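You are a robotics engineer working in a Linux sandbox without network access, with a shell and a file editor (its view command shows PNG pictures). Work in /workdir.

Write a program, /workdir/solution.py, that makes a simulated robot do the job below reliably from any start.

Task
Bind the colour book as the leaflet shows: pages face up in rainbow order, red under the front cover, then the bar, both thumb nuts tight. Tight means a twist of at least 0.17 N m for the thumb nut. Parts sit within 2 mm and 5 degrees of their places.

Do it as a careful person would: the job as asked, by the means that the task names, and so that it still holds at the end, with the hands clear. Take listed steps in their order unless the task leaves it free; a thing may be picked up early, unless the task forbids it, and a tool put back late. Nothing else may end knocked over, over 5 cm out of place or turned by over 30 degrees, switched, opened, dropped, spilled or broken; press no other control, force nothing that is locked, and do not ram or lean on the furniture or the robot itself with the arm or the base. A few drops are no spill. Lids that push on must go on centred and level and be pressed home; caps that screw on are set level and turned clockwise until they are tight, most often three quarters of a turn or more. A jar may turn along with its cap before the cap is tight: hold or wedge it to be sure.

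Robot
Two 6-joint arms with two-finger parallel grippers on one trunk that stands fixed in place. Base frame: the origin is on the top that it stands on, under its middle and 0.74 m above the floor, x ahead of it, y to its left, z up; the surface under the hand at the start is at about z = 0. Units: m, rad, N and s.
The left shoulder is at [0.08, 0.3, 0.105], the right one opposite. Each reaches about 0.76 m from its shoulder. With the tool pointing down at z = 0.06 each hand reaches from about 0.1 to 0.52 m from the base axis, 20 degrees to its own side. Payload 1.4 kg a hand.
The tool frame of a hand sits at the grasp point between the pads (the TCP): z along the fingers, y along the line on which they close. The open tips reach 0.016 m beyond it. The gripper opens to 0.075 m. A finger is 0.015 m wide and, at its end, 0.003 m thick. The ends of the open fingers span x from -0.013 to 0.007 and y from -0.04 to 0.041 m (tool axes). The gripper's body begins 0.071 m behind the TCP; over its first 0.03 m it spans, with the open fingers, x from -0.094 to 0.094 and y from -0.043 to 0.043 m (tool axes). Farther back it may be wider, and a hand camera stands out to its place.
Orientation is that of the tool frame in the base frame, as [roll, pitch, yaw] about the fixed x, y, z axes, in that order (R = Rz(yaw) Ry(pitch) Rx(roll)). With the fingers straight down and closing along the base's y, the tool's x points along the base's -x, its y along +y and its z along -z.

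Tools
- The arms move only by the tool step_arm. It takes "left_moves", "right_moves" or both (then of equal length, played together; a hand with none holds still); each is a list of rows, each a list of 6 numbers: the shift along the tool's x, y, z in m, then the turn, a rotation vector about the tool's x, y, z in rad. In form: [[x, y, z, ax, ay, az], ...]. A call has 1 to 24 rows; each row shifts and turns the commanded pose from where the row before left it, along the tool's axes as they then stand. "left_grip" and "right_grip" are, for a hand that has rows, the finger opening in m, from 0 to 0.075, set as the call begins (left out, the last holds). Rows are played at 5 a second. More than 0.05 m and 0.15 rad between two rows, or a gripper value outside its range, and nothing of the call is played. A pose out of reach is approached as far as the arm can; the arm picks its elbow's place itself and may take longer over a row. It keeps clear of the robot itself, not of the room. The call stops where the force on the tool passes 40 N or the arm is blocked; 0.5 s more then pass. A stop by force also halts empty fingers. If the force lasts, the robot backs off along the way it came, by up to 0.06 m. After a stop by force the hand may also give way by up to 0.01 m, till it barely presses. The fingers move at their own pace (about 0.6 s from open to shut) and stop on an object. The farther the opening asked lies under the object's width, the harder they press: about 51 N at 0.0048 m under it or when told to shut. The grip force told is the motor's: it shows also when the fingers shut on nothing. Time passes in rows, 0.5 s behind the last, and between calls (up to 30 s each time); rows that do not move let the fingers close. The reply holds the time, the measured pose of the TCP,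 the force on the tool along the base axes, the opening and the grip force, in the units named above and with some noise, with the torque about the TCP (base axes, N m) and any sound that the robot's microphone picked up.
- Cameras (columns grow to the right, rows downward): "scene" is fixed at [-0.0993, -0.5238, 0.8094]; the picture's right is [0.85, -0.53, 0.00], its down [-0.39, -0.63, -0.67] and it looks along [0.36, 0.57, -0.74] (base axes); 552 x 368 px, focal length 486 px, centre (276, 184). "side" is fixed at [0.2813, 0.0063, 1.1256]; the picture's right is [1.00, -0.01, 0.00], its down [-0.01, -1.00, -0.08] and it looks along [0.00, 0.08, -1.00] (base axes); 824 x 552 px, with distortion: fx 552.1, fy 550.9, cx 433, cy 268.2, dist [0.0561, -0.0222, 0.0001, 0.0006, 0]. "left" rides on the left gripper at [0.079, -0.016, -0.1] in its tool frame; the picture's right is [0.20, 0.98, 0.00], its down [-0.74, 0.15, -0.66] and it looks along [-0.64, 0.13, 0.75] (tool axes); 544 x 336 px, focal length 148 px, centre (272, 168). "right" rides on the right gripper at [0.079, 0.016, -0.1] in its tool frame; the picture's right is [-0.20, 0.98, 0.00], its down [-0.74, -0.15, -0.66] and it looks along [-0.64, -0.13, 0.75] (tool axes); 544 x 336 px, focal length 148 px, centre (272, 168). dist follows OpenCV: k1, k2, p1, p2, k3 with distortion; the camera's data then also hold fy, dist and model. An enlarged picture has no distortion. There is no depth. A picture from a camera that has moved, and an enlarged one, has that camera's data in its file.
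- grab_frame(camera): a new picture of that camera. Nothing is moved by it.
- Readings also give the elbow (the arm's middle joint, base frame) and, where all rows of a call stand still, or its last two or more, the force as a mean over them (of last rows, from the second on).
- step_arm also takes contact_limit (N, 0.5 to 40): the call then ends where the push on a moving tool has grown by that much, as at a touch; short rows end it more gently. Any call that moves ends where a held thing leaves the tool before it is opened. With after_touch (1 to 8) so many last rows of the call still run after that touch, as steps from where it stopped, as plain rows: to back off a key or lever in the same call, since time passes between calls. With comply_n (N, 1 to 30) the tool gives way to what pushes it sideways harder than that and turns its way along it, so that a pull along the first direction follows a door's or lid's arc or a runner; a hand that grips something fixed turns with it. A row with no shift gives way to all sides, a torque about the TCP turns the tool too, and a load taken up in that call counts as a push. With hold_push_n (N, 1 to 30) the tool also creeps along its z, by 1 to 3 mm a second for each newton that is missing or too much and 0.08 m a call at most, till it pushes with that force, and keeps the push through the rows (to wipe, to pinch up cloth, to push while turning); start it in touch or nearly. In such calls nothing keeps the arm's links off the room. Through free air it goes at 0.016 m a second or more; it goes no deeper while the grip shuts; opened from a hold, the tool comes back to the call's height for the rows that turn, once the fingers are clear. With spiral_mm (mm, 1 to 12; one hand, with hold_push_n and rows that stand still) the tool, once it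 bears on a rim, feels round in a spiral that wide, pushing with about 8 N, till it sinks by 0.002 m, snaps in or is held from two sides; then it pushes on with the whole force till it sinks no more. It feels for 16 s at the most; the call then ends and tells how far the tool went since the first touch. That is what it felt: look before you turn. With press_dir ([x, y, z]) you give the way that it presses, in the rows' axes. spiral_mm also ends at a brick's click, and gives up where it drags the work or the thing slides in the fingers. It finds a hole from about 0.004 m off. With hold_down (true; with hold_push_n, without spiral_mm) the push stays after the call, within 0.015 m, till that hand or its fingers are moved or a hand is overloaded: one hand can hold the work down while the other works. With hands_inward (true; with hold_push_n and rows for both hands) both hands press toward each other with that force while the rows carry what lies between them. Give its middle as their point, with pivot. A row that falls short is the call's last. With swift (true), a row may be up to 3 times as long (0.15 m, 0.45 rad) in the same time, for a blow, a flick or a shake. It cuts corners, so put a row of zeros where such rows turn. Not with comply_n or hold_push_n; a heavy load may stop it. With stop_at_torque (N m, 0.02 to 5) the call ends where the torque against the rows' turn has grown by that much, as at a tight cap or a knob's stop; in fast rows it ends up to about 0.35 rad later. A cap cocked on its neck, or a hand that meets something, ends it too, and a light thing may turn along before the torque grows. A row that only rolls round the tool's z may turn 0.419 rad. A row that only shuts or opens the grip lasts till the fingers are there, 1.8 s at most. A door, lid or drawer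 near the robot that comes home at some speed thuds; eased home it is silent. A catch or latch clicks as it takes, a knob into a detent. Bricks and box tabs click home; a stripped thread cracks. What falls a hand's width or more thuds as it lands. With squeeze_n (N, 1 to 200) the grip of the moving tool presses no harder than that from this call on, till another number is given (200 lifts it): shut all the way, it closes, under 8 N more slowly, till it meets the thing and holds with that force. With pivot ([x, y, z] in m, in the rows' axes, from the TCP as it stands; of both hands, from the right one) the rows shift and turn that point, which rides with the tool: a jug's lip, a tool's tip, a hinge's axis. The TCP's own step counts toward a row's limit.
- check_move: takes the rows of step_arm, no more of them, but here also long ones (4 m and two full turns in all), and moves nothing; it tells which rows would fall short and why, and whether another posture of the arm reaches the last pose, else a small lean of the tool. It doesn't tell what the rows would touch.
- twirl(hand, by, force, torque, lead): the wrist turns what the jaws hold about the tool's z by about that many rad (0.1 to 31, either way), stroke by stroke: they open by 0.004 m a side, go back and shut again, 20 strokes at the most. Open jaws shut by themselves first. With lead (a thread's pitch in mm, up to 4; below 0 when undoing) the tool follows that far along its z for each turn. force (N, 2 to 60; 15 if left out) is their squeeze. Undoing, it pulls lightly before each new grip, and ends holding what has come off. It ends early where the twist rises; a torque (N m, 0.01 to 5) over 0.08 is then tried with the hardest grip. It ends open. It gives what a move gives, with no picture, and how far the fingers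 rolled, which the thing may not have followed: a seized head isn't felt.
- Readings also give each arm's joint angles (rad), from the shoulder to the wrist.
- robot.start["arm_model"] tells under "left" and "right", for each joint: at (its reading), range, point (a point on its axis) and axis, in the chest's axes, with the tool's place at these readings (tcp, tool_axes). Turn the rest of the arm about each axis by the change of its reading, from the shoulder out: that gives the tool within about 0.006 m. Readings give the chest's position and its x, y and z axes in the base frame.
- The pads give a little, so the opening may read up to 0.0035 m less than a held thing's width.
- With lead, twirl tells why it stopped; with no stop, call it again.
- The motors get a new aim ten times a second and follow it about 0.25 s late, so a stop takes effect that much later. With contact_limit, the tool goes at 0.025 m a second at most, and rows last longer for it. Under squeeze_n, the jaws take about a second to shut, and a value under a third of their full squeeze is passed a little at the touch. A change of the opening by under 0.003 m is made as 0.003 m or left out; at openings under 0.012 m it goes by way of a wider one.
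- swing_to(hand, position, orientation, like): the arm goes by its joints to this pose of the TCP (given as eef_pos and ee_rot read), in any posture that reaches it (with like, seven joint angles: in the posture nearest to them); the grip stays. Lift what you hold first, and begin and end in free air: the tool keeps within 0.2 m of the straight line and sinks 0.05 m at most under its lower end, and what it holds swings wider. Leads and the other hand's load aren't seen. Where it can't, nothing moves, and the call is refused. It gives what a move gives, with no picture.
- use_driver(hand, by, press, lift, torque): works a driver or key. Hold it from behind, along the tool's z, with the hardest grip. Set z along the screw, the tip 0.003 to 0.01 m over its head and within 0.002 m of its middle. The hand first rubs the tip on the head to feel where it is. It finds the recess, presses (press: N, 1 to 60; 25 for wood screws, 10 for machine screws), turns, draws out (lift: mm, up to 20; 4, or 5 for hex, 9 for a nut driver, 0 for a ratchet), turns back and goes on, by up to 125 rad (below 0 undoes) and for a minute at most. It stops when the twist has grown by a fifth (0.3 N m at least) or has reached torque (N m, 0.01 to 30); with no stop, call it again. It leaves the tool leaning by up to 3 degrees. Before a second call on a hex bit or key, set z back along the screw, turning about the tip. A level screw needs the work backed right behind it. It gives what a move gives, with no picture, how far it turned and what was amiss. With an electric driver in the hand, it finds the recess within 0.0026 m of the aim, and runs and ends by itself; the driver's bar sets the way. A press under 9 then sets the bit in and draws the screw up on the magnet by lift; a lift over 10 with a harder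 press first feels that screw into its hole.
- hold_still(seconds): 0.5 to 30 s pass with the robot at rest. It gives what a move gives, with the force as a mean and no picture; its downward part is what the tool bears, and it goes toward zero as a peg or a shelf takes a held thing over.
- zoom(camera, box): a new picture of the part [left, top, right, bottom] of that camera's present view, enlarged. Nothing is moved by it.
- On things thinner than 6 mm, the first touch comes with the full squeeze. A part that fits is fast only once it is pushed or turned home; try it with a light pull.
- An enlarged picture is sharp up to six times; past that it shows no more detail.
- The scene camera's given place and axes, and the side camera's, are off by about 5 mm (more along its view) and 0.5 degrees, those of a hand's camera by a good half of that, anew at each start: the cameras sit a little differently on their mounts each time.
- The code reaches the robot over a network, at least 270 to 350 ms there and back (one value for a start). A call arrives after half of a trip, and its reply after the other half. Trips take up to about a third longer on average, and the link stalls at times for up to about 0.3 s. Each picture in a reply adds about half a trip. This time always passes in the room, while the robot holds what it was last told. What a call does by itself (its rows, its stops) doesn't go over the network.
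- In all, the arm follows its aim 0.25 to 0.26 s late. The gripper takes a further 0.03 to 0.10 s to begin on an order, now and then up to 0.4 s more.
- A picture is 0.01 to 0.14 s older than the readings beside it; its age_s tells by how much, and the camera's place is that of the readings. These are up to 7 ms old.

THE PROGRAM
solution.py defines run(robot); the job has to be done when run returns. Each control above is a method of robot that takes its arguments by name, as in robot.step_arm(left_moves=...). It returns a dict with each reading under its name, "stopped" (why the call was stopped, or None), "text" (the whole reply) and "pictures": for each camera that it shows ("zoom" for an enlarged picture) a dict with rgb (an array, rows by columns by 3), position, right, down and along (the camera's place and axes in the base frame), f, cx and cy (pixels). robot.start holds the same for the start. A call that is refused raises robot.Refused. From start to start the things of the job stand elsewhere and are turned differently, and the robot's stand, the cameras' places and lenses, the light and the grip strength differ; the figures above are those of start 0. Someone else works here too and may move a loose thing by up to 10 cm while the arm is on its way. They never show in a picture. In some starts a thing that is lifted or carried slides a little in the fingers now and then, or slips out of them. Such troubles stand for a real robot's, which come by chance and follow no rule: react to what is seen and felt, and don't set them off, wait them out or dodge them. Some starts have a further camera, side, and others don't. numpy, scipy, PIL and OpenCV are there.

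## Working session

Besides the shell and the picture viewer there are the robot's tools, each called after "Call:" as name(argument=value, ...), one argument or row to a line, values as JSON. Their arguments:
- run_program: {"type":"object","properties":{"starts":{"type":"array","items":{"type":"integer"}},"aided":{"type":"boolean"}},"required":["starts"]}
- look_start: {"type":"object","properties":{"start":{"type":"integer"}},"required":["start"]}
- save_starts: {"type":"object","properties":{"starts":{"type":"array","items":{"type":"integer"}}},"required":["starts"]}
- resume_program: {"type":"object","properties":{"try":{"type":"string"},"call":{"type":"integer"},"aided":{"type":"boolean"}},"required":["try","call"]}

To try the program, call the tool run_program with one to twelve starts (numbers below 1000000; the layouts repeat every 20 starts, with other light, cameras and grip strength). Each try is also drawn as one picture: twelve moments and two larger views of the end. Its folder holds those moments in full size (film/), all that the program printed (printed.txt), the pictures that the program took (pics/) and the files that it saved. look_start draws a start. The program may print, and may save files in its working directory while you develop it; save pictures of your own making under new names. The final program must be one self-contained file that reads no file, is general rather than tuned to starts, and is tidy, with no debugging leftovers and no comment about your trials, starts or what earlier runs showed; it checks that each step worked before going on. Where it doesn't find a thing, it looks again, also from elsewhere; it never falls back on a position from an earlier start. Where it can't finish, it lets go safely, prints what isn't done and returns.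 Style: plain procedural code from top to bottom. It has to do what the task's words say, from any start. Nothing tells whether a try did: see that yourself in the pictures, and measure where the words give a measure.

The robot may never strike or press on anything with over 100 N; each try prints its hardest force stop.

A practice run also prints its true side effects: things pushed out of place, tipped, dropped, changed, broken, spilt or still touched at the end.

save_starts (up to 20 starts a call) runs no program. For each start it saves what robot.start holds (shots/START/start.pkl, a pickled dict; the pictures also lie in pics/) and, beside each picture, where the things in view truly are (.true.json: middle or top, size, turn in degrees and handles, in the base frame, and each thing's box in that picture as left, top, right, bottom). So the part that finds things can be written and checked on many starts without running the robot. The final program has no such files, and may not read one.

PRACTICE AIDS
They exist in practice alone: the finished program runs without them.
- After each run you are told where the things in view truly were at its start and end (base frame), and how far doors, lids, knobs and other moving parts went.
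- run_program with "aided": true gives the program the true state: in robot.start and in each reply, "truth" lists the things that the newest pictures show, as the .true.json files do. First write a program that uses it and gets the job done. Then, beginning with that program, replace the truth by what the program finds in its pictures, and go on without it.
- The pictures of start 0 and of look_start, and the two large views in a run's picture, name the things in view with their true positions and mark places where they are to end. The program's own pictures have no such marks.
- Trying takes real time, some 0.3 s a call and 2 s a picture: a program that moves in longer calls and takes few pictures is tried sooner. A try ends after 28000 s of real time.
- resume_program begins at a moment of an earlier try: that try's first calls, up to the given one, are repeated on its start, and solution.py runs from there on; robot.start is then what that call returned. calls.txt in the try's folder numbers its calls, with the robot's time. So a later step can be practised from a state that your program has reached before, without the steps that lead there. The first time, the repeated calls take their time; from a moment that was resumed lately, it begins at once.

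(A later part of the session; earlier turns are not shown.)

```bash
cd /workdir && ls && ls dev runs && wc -l dev/*.py && cat build.sh && cat dev/const.py dev/geo.py
```

```text
__pycache__
build.sh
dev
mont.py
pics
runs
shots
solution.py
start0
dev:
arm.py
cal1.py
cal2.py
const.py
det.py
e1.py
e2.py
e3.py
e4.py
e5.py
geo.py
hand.py
kin.py
load.py
seek.py
trace.py
vis.py
vis0.py

runs:
002_start1
003_start3
004_start3
005_start3
005_start4
006_start0
006_start1
006_start3
006_start8
007_start0
007_start3
007_start8
008_start0
008_start3
009_start0
009_start3
009_start5
010_start0
011_start0
011_start11
011_start3
  327 dev/arm.py
   41 dev/cal1.py
   45 dev/cal2.py
   57 dev/const.py
   98 dev/det.py
   37 dev/e1.py
   70 dev/e2.py
   85 dev/e3.py
  111 dev/e4.py
   27 dev/e5.py
   57 dev/geo.py
  322 dev/hand.py
   42 dev/kin.py
   24 dev/load.py
  144 dev/seek.py
   63 dev/trace.py
  219 dev/vis.py
   27 dev/vis0.py
 1796 total
cd /workdir/dev; cat $(for f in "$@"; do echo $f.py; done) > ../solution.py; python3 -m py_compile ../solution.py
"""Binds the colour book: threads the pages, the front cover and the bar on the posts, and tightens both nuts.

Each hand's camera finds the parts by their outlines, and the same sightings calibrate the arms.
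Units are m, rad, N and s. Poses are 4 x 4 matrices in the base frame.
"""
import cv2
import numpy as np
from scipy.optimize import linear_sum_assignment
from scipy.spatial.transform import Rotation

inv = np.linalg.inv
norm = np.linalg.norm
MM = 0.001
DEG = np.pi / 180

# The kit. The layers are listed from the back cover up, as the leaflet shows them.
LAYERS = ['pink page', 'purple page', 'blue page', 'green page', 'yellow page', 'orange page', 'red page',
          'front cover', 'bar']
NUTS = ['first nut', 'second nut']
HUE_AND_SATURATION = {'pink page': (-20, 0.42), 'purple page': (-80, 0.58), 'blue page': (-143, 0.68),
                      'green page': (110, 0.58), 'yellow page': (41, 0.68), 'orange page': (24, 0.78),
                      'red page': (5, 0.85), 'front cover': (36, 0.25)}
SIZE = {'page': (0.150, 0.054, 0.003), 'front cover': (0.150, 0.054, 0.004), 'back cover': (0.150, 0.054, 0.005),
        'bar': (0.150, 0.018, 0.008), 'nut': (0.0246, 0.0246, 0.012)}
LAID_OUT_ON = {'page': 0.014, 'front cover': 0.014, 'back cover': 0.0, 'bar': 0.006, 'nut': 0.006}
HOLE_X, HOLE_Y, HOLE_RADIUS, BORE_RADIUS = 0.048, 0.018, 0.0035, 0.0032
POST_RADIUS, POST_LENGTH, THREAD_LENGTH, TIP_RADIUS, CHAMFER = 0.00295, 0.043, 0.014, 0.002, 0.0015

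# The robot. A finger's outline is given from its inner face, in tool axes.
JOINTS = [0, 1, 3, 4, 5, 6]
FRICTION = np.array([[-6.5, -23, -21, -21, -18, -19], [6, 19, 16, 19, 18, 18]]) / 1000
ERROR_MEAN = np.r_[np.zeros(6), -0.003, -0.001, 0, -0.001, -0.002, -0.0015, np.zeros(12)]
ERROR_SPREAD = np.r_[[0.025] * 5, 0.05, 0.002, 0.001, 0.0005, 0.001, 0.002, 0.001, [6 * MM] * 3, 0.01, 0.025, 0.025,
                     [0.5 * MM] * 3, [0.006] * 3]
FINGER = MM * np.array([[6.1, 25.1, -55.3], [5.8, 7.7, -13.3], [5.7, 2.9, 13.6], [6.0, 0.5, 15.7],
                        [-6.4, 0.0, 13.4], [-60.6, 2.4, -48.0]])
FINGER_EDGES = [(12, 0.3, 0.95), (14, 0.0, 1.0), (1, 0.5, 0.5), (3, 0.2, 0.8), (14, 0.02, 0.6)]
PALM = np.array([[x, y, z] for x, z in ((-0.08, -0.056), (0.02, -0.064), (0.02, -0.12), (-0.08, -0.12))
                 for y in (-0.06, 0.06)])
OPEN, SQUEEZE, TRAVEL_HEIGHT, RUN_UP = 0.075, 35, 0.08, 0.02

# How each kind is handled: how far below its top the fingertips go, and where it waits beside the posts.
GRIP_DEPTH = {'page': 0.0055, 'front cover': 0.0065, 'bar': 0.0062, 'nut': 0.009}
ASIDE = {'page': (0, -0.0155), 'front cover': (0, -0.0155), 'bar': (0, -0.015), 'nut': (0.015, 0)}
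HOVER, CLEARANCE = 0.035, 0.0035

# Places to look from, for the left arm: distance from its shoulder, bearing and the tool's heading in degrees.
VIEWPOINTS = [(0.27, 0, 0), (0.30, 35, 10), (0.18, 5, 35), (0.21, -35, -50), (0.32, -35, 0), (0.33, -42, -85),
              (0.30, -62, -55), (0.17, -45, -30), (0.34, -10, 40), (0.34, 15, -40), (0.21, 55, 55), (0.35, 45, 90)]
SURVEYED = 6

# Pictures. Spreads tell how far a guessed pose may be off, as shifts and turns.
OPPONENT = np.array([[0.2, 0.7, 0.4], [0.2, -0.7, 0.4], [0.2, 0, -0.8]], np.float32)
FAINT_EDGE, EDGE_NOISE = 2.5, 0.8
ROUGH = np.array([6 * MM, 6 * MM, 7 * MM, 0.05, 0.05, 0.06])
NEAR = np.array([3 * MM, 3 * MM, 2 * MM, 0.03, 0.03, 0.03])
HALF_TURN = np.diag([-1.0, -1.0, 1.0, 1.0])


# ---------------------------------------------------------------- poses

def turn(vector):
    return cv2.Rodrigues(np.asarray(vector, float))[0]


def turn_of(R):
    return Rotation.from_matrix(R).as_rotvec()


def pose(R=np.eye(3), p=(0, 0, 0)):
    T = np.eye(4)
    T[:3, :3], T[:3, 3] = R, p
    return T


def shift(x=0.0, y=0.0, z=0.0):
    return pose(p=(x, y, z))


def level(p, yaw):
    return pose(turn([0, 0, yaw]), p)


def yaw_of(T):
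    return np.arctan2(T[1, 0], T[0, 0])


def tilt_of(T):
    return np.arccos(min(1.0, abs(T[2, 2])))


def wrap(angle):
    return (angle + np.pi) % (2 * np.pi) - np.pi


def apply(T, X):
    return np.asarray(X) @ T[:3, :3].T + T[:3, 3]


def gap(A, B):
    """The shift and turn, in base axes, that lead from pose B to pose A."""
    return np.r_[A[:3, 3] - B[:3, 3], turn_of(A[:3, :3] @ B[:3, :3].T)]


def moved(T, d):
    return pose(turn(d[3:]) @ T[:3, :3], T[:3, 3] + d[:3])


def distance(A, B):
    return norm((A - B)[:2, 3])


def levelled(T):
    return level(T[:3, 3], yaw_of(T))
```

```bash
cd /workdir && cat dev/arm.py
```

```text
# ---------------------------------------------------------------- the arms
# An arm's errors are its joints' offsets, their play, a shift and turn of its base, and one of its camera.
# 'way' tells for each joint which way it last moved, since both play and friction depend on that.

def make_arm(robot, hand):
    start = robot.start
    model, chest = start['arm_model'][hand], np.array(start['chest position'])
    axes = np.array(model['axis'])[JOINTS]
    U, _, V = np.linalg.svd(np.array(model['tool_axes']).T)
    arm = dict(robot=robot, hand=hand, side=1 if hand == 'left' else -1, zero=np.array(model['at'])[JOINTS],
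               axes=axes / norm(axes, axis=1)[:, None], points=np.array(model['point'])[JOINTS] + chest,
               limits=np.array(model['range'])[JOINTS].T, tip=pose(U @ V, model['tcp'] + chest),
               errors=ERROR_MEAN.copy(), way=np.zeros(6), lag=FRICTION.copy(), sightings=[], marks=[], load=None)
    take_reading(arm, start)
    lose_aim(arm)
    arm['given mount'] = arm['mount'] = inv(arm['read']) @ camera_of(start['pictures'][hand])
    return arm


def forward(arm, q):
    """The tool's pose at these joint angles, and its Jacobian."""
    T, axes, points = np.eye(4), [], []
    for axis, point, angle in zip(arm['axes'], arm['points'], q - arm['zero']):
        axes.append(T[:3, :3] @ axis)
        points.append(apply(T, point))
        R = turn(axis * angle)
        T = T @ pose(R, point - R @ point)
    T = T @ arm['tip']
    return T, np.c_[np.cross(axes, T[:3, 3] - points), axes].T


def inverse(arm, T, q):
    """The joint angles near q for a pose, or None."""
    for _ in range(25):
        here, J = forward(arm, q)
        miss = gap(T, here)
        if np.abs(miss).max() < 1e-6:
            return q
        step = np.linalg.solve(J.T @ J + 1e-6 * np.eye(6), J.T @ miss)
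        q = q + step * min(1, 0.4 / np.abs(step).max())
    return None


def tool_of(arm, q=None, way=0):
    """Where the tool truly is, now or at other joint readings."""
    q, way = (arm['q'], arm['way']) if q is None else (q, way)
    offset, play, base, _ = arm['errors'].reshape(4, 6)
    return moved(np.eye(4), base) @ forward(arm, q + offset + play * way)[0]


def slack(arm, q):
    return -1.0 if q is None else min((q - arm['limits'][0]).min(), (arm['limits'][1] - q).min())


def joints_for(arm, T, near=None):
    """The joint readings, play aside, that truly bring the tool to a pose; None if it is out of reach."""
    if near is None:
        near, bearing = arm['zero'].copy(), bearing_of(arm, T)
        near[[0, 5]] = np.array([bearing, wrap(yaw_of(T @ HALF_TURN) - bearing)]) * np.sign(arm['axes'][[0, 5], 2])
    offset, _, base, _ = arm['errors'].reshape(4, 6)
    q = inverse(arm, inv(moved(np.eye(4), base)) @ T, near + offset)
    return None if q is None or slack(arm, q - offset) < 0.03 else q - offset


def bearing_of(arm, T):
    x, y, _ = T[:3, 3] - arm['points'][0]
    return np.arctan2(y, x)


def room_at(arm, *poses):
    """How far the joints stay from their stops at some poses and at travel height over them."""
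    return min(slack(arm, joints_for(arm, P)) for T in poses for P in (T, raised(T)))


def raised(T):
    return shift(z=max(0, TRAVEL_HEIGHT - T[2, 3])) @ T


def pointing_down(lean=0.0):
    """The tool's axes over a level part, its fingers leaning along the part's length."""
    return pose(np.diag([-1.0, 1.0, -1.0]) @ turn([0, -lean, 0]))


def take_reading(arm, reply):
    hand = arm['hand']
    arm['read'] = pose(Rotation.from_euler('xyz', reply[hand + '_ee_rot']).as_matrix(), reply[hand + '_eef_pos'])
    rough = np.array(reply[hand + '_joint angles'])[JOINTS]
    fine = inverse(arm, arm['read'], rough)
    arm['q'], arm['width'] = rough if fine is None else fine, reply[hand + '_width']


def lose_aim(arm):
    """After a stop the robot's own aim is known only roughly, until it is set anew."""
    arm['aim'], arm['aims'], arm['aim known'] = arm['read'], arm['q'], False


def set_aim(arm):
    rotation = Rotation.from_matrix(arm['read'][:3, :3]).as_euler('xyz')
    arm['aim'], arm['aims'] = arm['read'], arm['q']
    try:
        take_reading(arm, arm['robot'].swing_to(hand=arm['hand'], position=arm['aim'][:3, 3].tolist(),
                                                orientation=rotation.tolist()))
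        arm['aim known'] = True
    except arm['robot'].Refused:
        pass


def command(arm, aims, rest=2, **options):
    """Leads the arm's aim through these joint angles. Tells whether it got through without a stop."""
    rows = []
    for q in aims:
        start, d = arm['aim'], gap(forward(arm, q)[0], arm['aim'])
        n = int(max(norm(d[:3]) / 0.048, norm(d[3:]) / 0.145)) + 1
        for i in range(1, n + 1):
            row = gap(inv(arm['aim']) @ moved(start, d * i / n), np.eye(4)).round(4)
            arm['aim'], arm['aims'] = arm['aim'] @ moved(np.eye(4), row), q
            rows.append(row.tolist())
    rows += [[0.0] * 6] * rest
    for i in range(0, len(rows), 24):
        reply = arm['robot'].step_arm(**{arm['hand'] + '_moves': rows[i:i + 24]}, **options)
        take_reading(arm, reply)
        if reply['stopped']:
            lose_aim(arm)
            return False
    return True


def lead(arm, way):
    """How far friction holds each joint behind its aim when it moves one way or the other."""
    return arm['lag'].mean(0) + way * (arm['lag'][1] - arm['lag'][0]) / 2


def follow(arm, path, learn=True, **options):
    """Goes along joint angles, aiming ahead of each by as much as friction and play hold that joint back."""
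    play, way, run, aims = arm['errors'][6:12], arm['way'], np.zeros(6), []
    anchor = arm['q'] + play * way
    for q in path:
        moving = np.abs(q - anchor) > 0.002
        now = np.where(moving, np.sign(q - anchor), way)
        run = run * (now == way) + moving * np.abs(q - anchor)
        way, anchor = now, np.where(moving, q, anchor)
        aims.append(q - play * way + lead(arm, way * (run > 0)))
    arm['way'] = way
    through = command(arm, aims, **options)
    if learn and through and arm['aim known']:
        joints = np.flatnonzero(run > 0.015)
        sides = (way > 0).astype(int)[joints]
        arm['lag'][sides, joints] += 0.3 * (aims[-1] - arm['q'] - lead(arm, way))[joints].clip(-0.008, 0.008)
    return through


def straight(arm, q, T, step):
    """The joint angles on a straight line from q to a true pose, as far as the arm reaches."""
    path, here = [q], tool_of(arm, q)
    d = gap(T, here)
    n = max(2, int(max(norm(d[:3]) / step, norm(d[3:]) / 0.13)) + 1)
    for i in range(1, n + 1):
        q = joints_for(arm, moved(here, d * i / n), path[-1])
        path.append(path[-1] if q is None else q)
    return path[1:]


def move(arm, *poses, step=0.02, **options):
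    path = [arm['q'] + arm['errors'][6:12] * arm['way']]
    for T in poses:
        path += straight(arm, path[-1], T, step)
    return follow(arm, path[1:], **options)


def rise(arm):
    here = tool_of(arm)
    through = here[2, 3] > TRAVEL_HEIGHT - 0.012 or move(arm, raised(here), rest=1, learn=False)
    if through and not arm['aim known']:
        set_aim(arm)
    return through


def travel(arm, T, *further, **options):
    """Takes the tool over everything on the table to a pose, and then on along straight lines."""
    goal = joints_for(arm, raised(T))
    if goal is None or not rise(arm):
        return False
    start, heights = arm['q'], (tool_of(arm)[2, 3], raised(T)[2, 3])
    n = max(2, int(max(np.abs(goal - start).max() / 0.11, abs(goal - start)[[0, 5]].sum() / 0.18)) + 1)
    path = []
    for share in np.arange(1, n + 1) / n:
        q = start + share * (goal - start)
        on_way = tool_of(arm, q)
        on_way[2, 3] = np.interp(share, (0, 1), heights)
        even = joints_for(arm, on_way, q)
        path.append(q if even is None else even)
    for pose_after in ((T,) if T[2, 3] < TRAVEL_HEIGHT else ()) + further:
        path += straight(arm, path[-1], pose_after, 0.015)
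    return follow(arm, path, **options)


def nudge(arm, change):
    """Turns single joints by a little: each backs off and comes again from the side it came from before."""
    way, goal, chosen = np.where(arm['way'] < 0, -1.0, 1.0), arm['q'] + change, change != 0
    aims = [goal + lead(arm, -way) - way * RUN_UP] * 2
    aims += [goal + lead(arm, way) - way * RUN_UP * share for share in (1, 0.6, 0.25, 0)]
    through = command(arm, [np.where(chosen, q, arm['q'] + lead(arm, 0)) for q in aims])
    arm['way'] = np.where(chosen, way, arm['way'])
    arm['lag'][(way > 0).astype(int)[chosen], chosen] += 0.4 * (goal - arm['q'])[chosen].clip(-0.01, 0.01)
    return through


def grip(arm, width, rest=3, **options):
    return command(arm, [], rest, **{arm['hand'] + '_grip': float(width)}, **options)


def viewpoint(arm, reach, bearing, heading):
    bearing, heading = arm['side'] * bearing * DEG, arm['side'] * heading * DEG
    x, y = arm['points'][0, :2] + reach * np.array([np.cos(bearing), np.sin(bearing)])
    return level([x, y, 0.12], heading) @ pointing_down(0.1)


def park(arm):
    home = viewpoint(arm, 0.26, 25, 25)
    return norm(gap(tool_of(arm), home)[:3]) < 0.03 or travel(arm, home, rest=0)


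# ---------------------------------------------------------------- the hands' cameras

def mount_of(arm):
    return moved(np.eye(4), arm['errors'][18:]) @ arm['mount']


def look(arm, points=None, border=10):
    """A picture from the hand: the whole view, or enlarged round some points."""
    robot, hand = arm['robot'], arm['hand']
    if points is None:
        picture = robot.grab_frame(camera=hand)['pictures'][hand]
    else:
        whole = robot.start['pictures'][hand]
        size = np.array(whole['rgb'].shape[1::-1])
        lens = dict(camera=tool_of(arm) @ mount_of(arm), f=whole['f'], centre=[whole['cx'], whole['cy']])
        uv = project(lens, points).clip(0, size)
        share = np.clip(((np.ptp(uv, axis=0) + 2 * border) / size).max(), 1 / 6, 1)
        corner = np.clip((uv.min(0) + uv.max(0) - share * size) / 2, 0, size * (1 - share))
        box = np.r_[corner, corner + share * size].round().astype(int).tolist()
        picture = robot.zoom(camera=hand, box=box)['pictures']['zoom']
    q = inverse(arm, camera_of(picture) @ inv(arm['given mount']), arm['q'])
    arm['q'] = arm['q'] if q is None else q
    tool = tool_of(arm)
    return dict(make_view(picture, tool @ mount_of(arm), tool, arm['width']), q=arm['q'], way=arm['way'])


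def past_load(arm, view):
    """A view less what the part in the hand hides."""
    load = arm['load']
    return view if load is None else without(view, [solid_of(load['kind'], view['tool'] @ load['pose'])], 2)


def finger_edges(width, eye):
    edges = []
    for corners in finger_outline(width):
        inner_seen = (eye[1] - corners[3, 1]) * corners[3, 1] < 0
        for i, (n, a, b) in enumerate(FINGER_EDGES[:5 if inner_seen else 3]):
            d = corners[i + 1] - corners[i]
            edges += [np.r_[corners[i] + t * d, d / norm(d), 0] for t in np.linspace(a, b, n)]
    return np.array(edges)


def calibrate_mount(arm):
    """Finds from the fingers' outline where the camera sits on the hand."""
    view = look(arm, apply(tool_of(arm), [[0, -0.075, -0.02], [0, 0.075, -0.02], [0, 0, 0.02], [-0.03, 0, -0.02]]), 6)
    view['clear'][2:-2, 2:-2] = 1
    tool, spread = view['tool'], [3 * MM] * 3 + [0] * 3
    edges = finger_edges(arm['width'], eye_in(view, tool))
    fit = refine(view, edges, search(view, edges, tool, spread), tool, spread)
    if support(fit, 0) < 0.75:
        return False
    arm['mount'] = inv(fit['pose']) @ tool @ arm['mount']
    return True


def carried(a, b):
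    """Turns a shift and turn at point a into the same motion at point b."""
    A = np.eye(6)
    A[:3, 3:] = np.cross(np.eye(3), b - a).T
    return A


def calibrate(arm, rounds=5):
    """Finds the arm's errors that make all sightings of level, resting parts agree."""
    n = 24 + 3 * len(arm['marks'])
    for _ in range(rounds):
        stiffness = np.r_[ERROR_SPREAD ** -2, np.ones(n - 24)]
        H, b = np.diag(stiffness), -stiffness * np.r_[arm['errors'] - ERROR_MEAN, np.zeros(n - 24)]
        offset, play, base, _ = arm['errors'].reshape(4, 6)
        for sighting in arm['sightings']:
            q, way, k = sighting['q'], sighting['way'], sighting['mark']
            tool, J, mark = tool_of(arm, q, way), forward(arm, q + offset)[1], arm['marks'][k]['pose']
            A = np.zeros((6, n))
            A[:, :24] = np.c_[J, J * way, carried(np.zeros(3), tool[:3, 3]), np.kron(np.eye(2), tool[:3, :3])]
            tie = 1 / ((4 * MM) ** 2 * len(arm['sightings']))
            H += tie * A[:3].T @ A[:3]
            b -= tie * A[:3].T @ (tool - forward(arm, q)[0])[:3, 3]
            A = carried(tool[:3, 3], mark[:3, 3]) @ A
            A[[0, 1, 5], 24 + 3 * k + np.arange(3)] = -1
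            miss = gap(tool @ mount_of(arm) @ sighting['seen'], mark)
            W = sighting['weight'] / (1 + miss @ sighting['weight'] @ miss / 20)
            H += A.T @ W @ A
            b -= A.T @ W @ miss
        step = np.linalg.solve(H, b)
        arm['errors'] = arm['errors'] + step[:24]
        for mark, (x, y, yaw) in zip(arm['marks'], step[24:].reshape(-1, 3)):
            mark['pose'] = moved(mark['pose'], np.array([x, y, 0, 0, 0, yaw]))


def note_sighting(arm, fit):
    """Keeps a sighting of a part that lies where it was laid out, as a mark for the calibration."""
    kind, T, view = fit['kind'], fit['pose'], fit['view']
    same = [k for k, mark in enumerate(arm['marks']) if mark['kind'] == kind and distance(mark['pose'], T) < 0.022]
    if not same:
        height = LAID_OUT_ON[kind] + SIZE[kind][2]
        arm['marks'].append(dict(kind=kind, pose=level([*T[:2, 3], height], yaw_of(T)), colours=[]))
    k = same[0] if same else len(arm['marks']) - 1
    arm['marks'][k]['colours'].append(fit['colour'])
    if abs(wrap(yaw_of(T) - yaw_of(arm['marks'][k]['pose']))) > np.pi / 2:
        T = T @ HALF_TURN
    floor = np.diag([0.3 * MM, 0.3 * MM, 0.4 * MM, 0.004, 0.004, 1e3 if kind == 'nut' else 0.001]) ** 2
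    arm['sightings'].append(dict(q=view['q'], way=view['way'], mark=k, seen=inv(view['camera']) @ T,
                                 weight=inv(inv(fit['information'] + np.eye(6)) + floor)))
```

```bash
cd /workdir && cat dev/hand.py dev/trace.py
```

```text
# ---------------------------------------------------------------- taking and putting down

def lowest_finger(T, width):
    return apply(T, np.vstack(finger_outline(width)))[:, 2].min()


def grasps(kind, most_lean):
    """Poses of the tool on a part, in the part's frame, the better ones first."""
    for lean in np.arange(0, most_lean + 1, 5) * DEG:
        tool = pointing_down(lean)
        tool = shift(z=-GRIP_DEPTH[kind] - lowest_finger(tool, 0)) @ tool
        for way_round in (np.eye(4), HALF_TURN):
            yield way_round @ tool


def choose_grasp(arm, kind, part, goal, most_lean):
    """A grasp with which the arm reaches a part both where it is and where it is to go, or None."""
    for grasp in grasps(kind, most_lean):
        for end in (goal, goal @ HALF_TURN)[:1 + (kind == 'bar')]:
            if room_at(arm, part @ grasp, end @ grasp) > 0.1:
                return grasp
    return None


def holding(arm):
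    """Whether the load is still between the fingers."""
    if arm['load'] is not None and abs(arm['width'] - SIZE[arm['load']['kind']][1] + MM) > 0.004:
        arm['load'] = None
    return arm['load'] is not None


def load_of(arm):
    return tool_of(arm) @ arm['load']['pose']


def check_load(arm, more=np.zeros((0, 3))):
    """Measures how the load sits in the hand. Gives the view, or None if the load is gone or can't be made out."""
    if not holding(arm):
        return None
    load = arm['load']
    view = look(arm, np.vstack([solid_of(load['kind'], load_of(arm)), more]))
    for spread in (NEAR, NEAR * [4, 1, 2, 2, 6, 2]):
        fit = measure(view, load['kind'], view['tool'] @ load['pose'], spread, turnable=False)
        if sound(fit):
            load['pose'] = inv(view['tool']) @ fit['pose']
            return view
    return None


def pick(arm, world, name, grasp):
    """Looks at a part once more, takes it and lifts it. A part that isn't there is struck from the world."""
    kind, opening = kind_of(name), {arm['hand'] + '_grip': min(OPEN, SIZE[kind_of(name)][1] + 0.025)}
    for _ in range(3):
        part = world[name]
        if not travel(arm, shift(z=HOVER) @ part @ grasp, **opening):
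            return False
        fit = inspect(arm, kind, part, ROUGH)
        if not (sound(fit) and is_part(fit, world, name)):
            del world[name]
            return False
        world[name] = resting(fit['pose'])
        if norm(gap(world[name], part) * [1, 1, 1, 0.1, 0.1, 0.1]) < 0.012:
            break
    else:
        return False
    tool = world[name] @ grasp
    move(arm, tool, step=0.012, learn=False)
    short = tool_of(arm)[2, 3] - tool[2, 3]
    if short > 1.2 * MM:
        lower_shoulder(arm, min(short, 2 * MM), 1)
    grip(arm, 0, 5, squeeze_n=SQUEEZE)
    arm['load'] = dict(kind=kind, pose=inv(tool) @ world[name])
    if holding(arm):
        rise(arm)
    if check_load(arm) is None:
        set_back(arm, world[name])
        return False
    return True


def let_go(arm):
    """Opens the fingers and draws them up."""
    width = OPEN if arm['load'] is None else min(OPEN, SIZE[arm['load']['kind']][1] + 0.016)
    arm['load'] = None
    grip(arm, width)
    rise(arm)


def set_back(arm, place):
    """Puts the load down, if there is one, so that neither it nor the fingers go lower than its underside there."""
    if holding(arm):
        tool = place @ inv(arm['load']['pose'])
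        floor = place[2, 3] - SIZE[arm['load']['kind']][2]
        travel(arm, shift(z=max(0, floor - lowest_finger(tool, arm['width'])) + 0.5 * MM) @ tool, learn=False)
    let_go(arm)


def clearance(points, T, low, high):
    """How far some points stay outside a rectangle."""
    xy = apply(inv(T), points)[:, :2]
    return np.maximum(np.subtract(low, xy), xy - high).max(1).min()


def free_spots(world, name):
    """Places for a part on the bare table between the arms, the better ones first."""
    kind = kind_of(name)
    length, width, height = SIZE[kind]
    ground = np.array([[x, y, 0] for x in np.linspace(-length / 2, length / 2, 7) for y in (-width / 2, width / 2)]
                      + [[0, -0.042, 0], [0, 0.042, 0]])
    hand = np.array([[x, y, 0] for x in (-0.125, -0.06, 0, 0.095) for y in (-0.045, 0, 0.045)])
    taken = [(T, (-0.165, -0.042), (0.085, 0.042)) for T in world['boards']]
    for other in LAYERS + NUTS + ['book']:
        if other in world and other != name:
            half = np.array(SIZE['back cover' if other == 'book' else kind_of(other)][:2]) / 2
            taken.append((world[other], -half, half))
    spots = []
    for x in np.arange(0.15, 0.3, 0.015):
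        for y in np.arange(-0.06, 0.14, 0.015):
            for yaw in np.arange(-90, 91, 15) * DEG:
                spot = level([x, y, height], yaw)
                room = min([clearance(apply(spot, ground), *zone) for zone in taken]
                           + [norm(apply(spot, hand)[:, :2], axis=1).min() - 0.05])
                if room > 0.005:
                    spots.append((min(room, 0.025) - 0.01 * abs(yaw) - 0.01 * abs(y - 0.04), spot))
    return [spot for _, spot in sorted(spots, key=lambda entry: -entry[0])]


def relay(arms, world, name, arm, goal):
    """Moves a part to a free spot from which an arm can take it to its goal."""
    kind = kind_of(name)
    spots = free_spots(world, name)[:150]
    for helper in sorted(arms, key=lambda other: distance(tool_of(other, other['zero']), world[name])):
        if choose_grasp(helper, kind, world[name], world[name], 25) is None:
            continue
        for spot in spots:
            grasp = choose_grasp(helper, kind, world[name], spot, 25)
            if grasp is not None and choose_grasp(arm, kind, spot, goal, 10) is not None:
                for other in arms:
                    if other is not helper:
                        park(other)
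                if pick(helper, world, name, grasp):
                    set_back(helper, spot)
                    world[name] = spot
                return True
    return False


def fetch(arms, world, name, arm, goal):
    """Gets a part into an arm's hand, with a grasp that reaches its goal."""
    for _ in range(8):
        last = world.get(name, world['last seen'].get(name))
        world['last seen'][name] = last
        if name not in world and not find(arms, world, name, last):
            return False
        grasp = choose_grasp(arm, kind_of(name), world[name], goal, 10)
        if grasp is None:
            if not relay(arms, world, name, arm, goal):
                return False
            continue
        for other in arms:
            if other is not arm:
                park(other)
        if pick(arm, world, name, grasp):
            return True
    return False


# ---------------------------------------------------------------- threading parts on the posts

def lower_shoulder(arm, depth, rows=4):
    """Lowers the tool by the shoulder alone, so that the other joints stay stuck where they are."""
    shoulder = np.eye(6)[1]
    change = shoulder * depth / -forward(arm, arm['q'])[1][2, 1]
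    start, arm['way'] = arm['q'] + lead(arm, shoulder), np.where(shoulder, 1.0, arm['way'])
    return command(arm, [start + change * (i + 1) / rows for i in range(rows)])


def mouths_of(arm):
    """Where the load's holes open on its underside."""
    kind = arm['load']['kind']
    return apply(load_of(arm), holes(kind) - [0, 0, SIZE[kind][2]])


def align(arm, tips):
    """Nudges the wrist till the load's holes would meet the posts' tips if the shoulder lowered them."""
    wrist = slice(3, 4 + len(tips))
    for attempt in range(9):
        tool, J, mouths = tool_of(arm), forward(arm, arm['q'])[1], mouths_of(arm)
        rates = np.array([(carried(tool[:3, 3], mouth) @ J)[:3] for mouth in mouths])
        slant = rates[:, :2, 1] / rates[:, 2, 1].mean()
        miss = (tips - mouths)[:, :2] - slant * (tips - mouths)[:, 2].mean()
        if norm(miss, axis=1).max() < (0.55 + 0.08 * attempt) * MM:
            return True
        effect = (rates[:, :2] - slant[..., None] * rates[:, 2].mean(0)).reshape(-1, 6)[:, wrist]
        change = np.zeros(6)
        change[wrist] = np.linalg.lstsq(effect, miss.ravel(), rcond=None)[0]
        shifts = np.abs(change[wrist]) * np.abs(effect).max(0)
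        change[wrist] *= shifts >= min(0.35 * MM, shifts.max())
        if not nudge(arm, change):
            return False
    return True


def shake(arm, headings):
    """Swings the load to and fro a little with the wrist, while the rest of the arm keeps pressing."""
    J, aims = forward(arm, arm['q'])[1], []
    for heading in headings:
        swing = np.zeros(6)
        swing[3:5] = np.linalg.solve(J[:2, 3:5], 0.002 * np.array([np.cos(heading), np.sin(heading)]))
        for sign in (1, 1, -1, -1, 1, 1, -1, -1):
            wrist = arm['q'] + sign * swing + lead(arm, np.sign(sign * swing))
            aims.append(np.where(swing != 0, wrist, arm['aims']))
    return command(arm, aims + [np.where(swing != 0, arm['q'] + lead(arm, 0), arm['aims'])], 1)


def sinks_to(arm, height, tries):
    """Whether the load's underside is down at a height; it is shaken if something holds it up."""
    along = yaw_of(load_of(arm))
    for heading in (90, 0, 45, 135, 90, 0)[:tries] + (None,):
        if mouths_of(arm)[:, 2].mean() < height:
            return True
        if heading is None or not shake(arm, [along + heading * DEG]):
            return False


def sight_posts(arm, world, posts):
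    """Holds the load beside some posts and measures both. Gives the book's pose, or None."""
    load = arm['load']
    for _ in range(3):
        held, book = load['pose'].copy(), world['book']
        x, y = ASIDE[load['kind']]
        over = seat(book, load['kind'], POST_LENGTH + CLEARANCE, posts[0]) @ load['turned']
        side = over[:3, :3] @ [x, y, 0] if load['kind'] == 'nut' else book[:3, :3] @ [x, y, 0]
        travel(arm, shift(*2 * side) @ shift(z=0.008) @ over @ inv(held), shift(*side) @ over @ inv(held), rest=3)
        view = check_load(arm, tips_of(book)[posts])
        if view is None:
            return None
        if norm(gap(load['pose'], held) * [1, 1, 1, 0.05, 0.05, 0.05]) > 0.002:
            continue
        fit = measure_posts(past_load(arm, view), book, np.array([2.5 * MM, 2.5 * MM, 0.6 * MM, 0.003, 0.003, 0.005]), posts)
        if max(fit['found']) < 0.5:
            return None
        world['book'] = on_table(fit['pose'])
        if distance(world['book'], book) < 0.003:
            return world['book']
    return None


def slide_on(arm, world, book):
    """Lowers the load over both posts till it is just over the stack. Tells whether it got there."""
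    kind, tips = arm['load']['kind'], tips_of(book)
    top, floor = tips[0, 2], book[2, 3] + stack_height(world)

    def tool_at(height):
        return seat(book, kind, height - book[2, 3]) @ arm['load']['turned'] @ inv(arm['load']['pose'])

    if not (move(arm, tool_at(top + CLEARANCE), step=0.006) and align(arm, tips)
            and lower_shoulder(arm, mouths_of(arm)[:, 2].mean() - top + 0.007) and sinks_to(arm, top - 0.0045, 2)):
        return False
    end = floor + max(0, floor - lowest_finger(tool_at(floor), arm['width']) + 0.3 * MM)
    neck = top - THREAD_LENGTH
    if not (move(arm, tool_at(max(end - MM, neck - 0.006)), step=0.005, learn=False) and sinks_to(arm, neck - 0.002, 6)):
        return False
    if end < neck - 0.006 and not (move(arm, tool_at(end), step=0.008, learn=False) and sinks_to(arm, end + 0.0025, 2)):
        return False
    view = check_load(arm, tips)
    if view is None or mouths_of(arm)[:, 2].max() > end + 0.004:
        return False
    through = level(mouths_of(arm).mean(0), yaw_of(load_of(arm) @ arm['load']['turned'])) @ shift(y=-HOLE_Y)
    through[2, 3] = book[2, 3]
    return min(measure_posts(view, through, np.array([MM, MM, MM, 0.01, 0.01, 0.01]))['found']) > 0.35


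def add_layer(arms, world, name):
    """Threads a part on the posts and checks that it lies flat on the stack."""
    arm, kind = arms[0], kind_of(name)
    for _ in range(12):
        if 'book' not in world and not find(arms if arm['load'] is None else [arm], world, 'book', world['last seen'].get('book')):
            return False
        goal = seat(world['book'], kind, stack_height(world))
        if not holding(arm):
            if not fetch(arms, world, name, arm, goal):
                return False
        held = arm['load']['pose']
        arm['load']['turned'] = max((np.eye(4), HALF_TURN)[:1 + (kind == 'bar')],
                                    key=lambda turned: room_at(arm, goal @ turned @ inv(held)))
        book = sight_posts(arm, world, [0, 1])
        if book is not None and slide_on(arm, world, book):
            book = level(mouths_of(arm).mean(0), yaw_of(load_of(arm) @ arm['load']['turned'])) @ shift(y=-HOLE_Y)
            book[2, 3] = world['book'][2, 3]
            let_go(arm)
            world['stack'].append(name)
            del world[name]
            fits = inspect_book(arm, world, book)
            if fits:
                world['book'] = on_table(fits[1]['pose'])
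            return fits is not None
        if holding(arm):
            rise(arm)
            if book is None:
                world['last seen']['book'] = world.pop('book')
        if not holding(arm):
            world['last seen'][name] = tool_of(arm)
            del world[name]
            let_go(arm)
    return False


def run(robot):
    arms = [make_arm(robot, 'left'), make_arm(robot, 'right')]
    world = {'stack': [], 'nuts on': [], 'last seen': {}, 'colours': dict(HUE_AND_SATURATION)}
    for arm in arms[::-1]:
        survey(arm, world)
    name_marks(arms, world)
    for name in LAYERS:
        if not add_layer(arms, world, name):
            print('Not done:', name)
            break
    for arm in arms:
        park(arm)


# ---- development tracing
import pickle, time
np.set_printoptions(precision=1, suppress=True, linewidth=220)
_T = dict(depth=0, clock=0, call=0, f=open('trace.txt', 'w'), pic=0)
def _say(*a): print('%4d %5.0f' % (_T['call'], _T['clock']), ' ' * _T['depth'], *a, file=_T['f'], flush=True)
def _p(T): return '(%.1f %.1f %.1f y%.1f t%.1f)' % (*T[:3, 3] * 1e3, yaw_of(T) / DEG, tilt_of(T) / DEG)
def _s(x):
    if isinstance(x, dict):
        if 'hand' in x: return x['hand'][0].upper()
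        if 'sides' in x: return 'fit[%s %s s%s h%.2f hs%s c(%.0f %.2f %.2f)]' % (x['kind'], _p(x['pose']), [round(v, 2) for v in x['sides']], x['holes'], '%.2f' % (support(x, 4, 5) or 0), *x['colour'])
        if 'found' in x: return 'posts[%s %s n%s]' % (_p(x['pose']), [round(v, 2) for v in x['found']], [int((x['clear'] & (x['numbers'] % 2 == i)).sum()) for i in (0, 1)])
        if 'rgb' in x: return 'v%s' % x.get('id')
        return ''
    if isinstance(x, np.ndarray): return _p(x) if x.shape == (4, 4) else str(x * 1e3) if x.size <= 6 and x.ndim == 1 else ''
    if isinstance(x, (list, tuple)): return '[' + ' '.join(_s(v) for v in x[:9]) + ']'
    if isinstance(x, float): return '%.4f' % x
    return str(x)
def _wrap(name, enter=False, after=None, args=True):
    f = globals()[name]
    def g(*a, **k):
        text = ' '.join(_s(v) for v in a) if args else ''
        if enter: _say('>', name, text); _T['depth'] += 1
        try: r = f(*a, **k)
        finally: _T['depth'] -= enter
        _say('<' if enter else ' ', name, '' if enter else text, '=', _s(r), after(r, *a) if after else '')
        return r
    globals()[name] = g
class _Robot:
    def __init__(s, robot): s.r = robot; s.start = robot.start; s.Refused = robot.Refused
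    def __getattr__(s, n):
        def call(**k):
            r = getattr(s.r, n)(**k); _T['call'] += 1; _T['clock'] = r.get('clock', _T['clock']); _T['last'] = r
            if r.get('stopped'): _say('STOP', n, r['stopped'])
            if 'sound' in r['text']: _say('SOUND', [l for l in r['text'].split('\n') if 'sound' in l])
            if n == 'twirl': _say('TWIRL', k, [l for l in r['text'].split('\n') if not l.startswith(('left_', 'right_', 'chest', 'clock'))])
            return r
        return call
_look = look
def look(arm, *a, **k):
    v = _look(arm, *a, **k); v['id'] = _T['call']
    ok, jpg = cv2.imencode('.jpg', v['rgb'].astype(np.uint8), [cv2.IMWRITE_JPEG_QUALITY, 97, cv2.IMWRITE_JPEG_SAMPLING_FACTOR, cv2.IMWRITE_JPEG_SAMPLING_FACTOR_444])
    with open('views.pkl', 'ab') as f:
        pickle.dump(dict(id=v['id'], jpg=jpg, camera=v['camera'], tool=v['tool'], f=v['f'], centre=v['centre'], width=arm['width'], load=arm['load'], q=v['q'], way=v['way'], hand=arm['hand']), f)
    return v
def _force(arm): return np.array(_T['last'].get(arm['hand'] + '_ft_force', [0, 0, 0]))
def _z(r, arm, *a): return ('z %s' % (mouths_of(arm)[:, 2] * 1e3) if arm['load'] else 'tool %s' % _p(tool_of(arm))) + ' F%s' % _force(arm)
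for _n in ('survey', 'scan', 'find', 'pick', 'relay', 'fetch', 'add_layer', 'sight_posts', 'slide_on', 'inspect_book', 'set_back', 'add_nut', 'screw_on', 'set_on', 'tighten'):
    if _n in globals(): _wrap(_n, True)
_wrap('measure'); _wrap('measure_posts'); _wrap('set_aim')
_wrap('calibrate_mount', after=lambda r, arm: gap(arm['mount'], arm['given mount'])[:3] * 1e3)
_wrap('calibrate', after=lambda r, arm, *a: (len(arm['sightings']), (arm['errors'] * 1e3).round().astype(int).tolist()))
_wrap('name_marks', args=False, after=lambda r, arms, w: ' '.join(k + _p(v) for k, v in w.items() if isinstance(v, np.ndarray)))
_wrap('check_load', after=lambda r, arm, *a: arm['load'] and _p(inv(pointing_down()) @ arm['load']['pose']) + ' w%.1f' % (arm['width'] * 1e3))
for _n in ('nudge', 'lower_shoulder', 'shake', 'sinks_to'): _wrap(_n, after=_z)
_wrap('move', after=lambda r, arm, *a: (gap(tool_of(arm), a[-1]) * 1e3, _force(arm)))
_wrap('travel', after=lambda r, arm, *a: gap(tool_of(arm), a[-1]) * 1e3)
_run = run
def run(robot):
    try: _run(_Robot(robot))
    except Exception:
        import traceback; _say(traceback.format_exc()); print(traceback.format_exc()[-600:])
```

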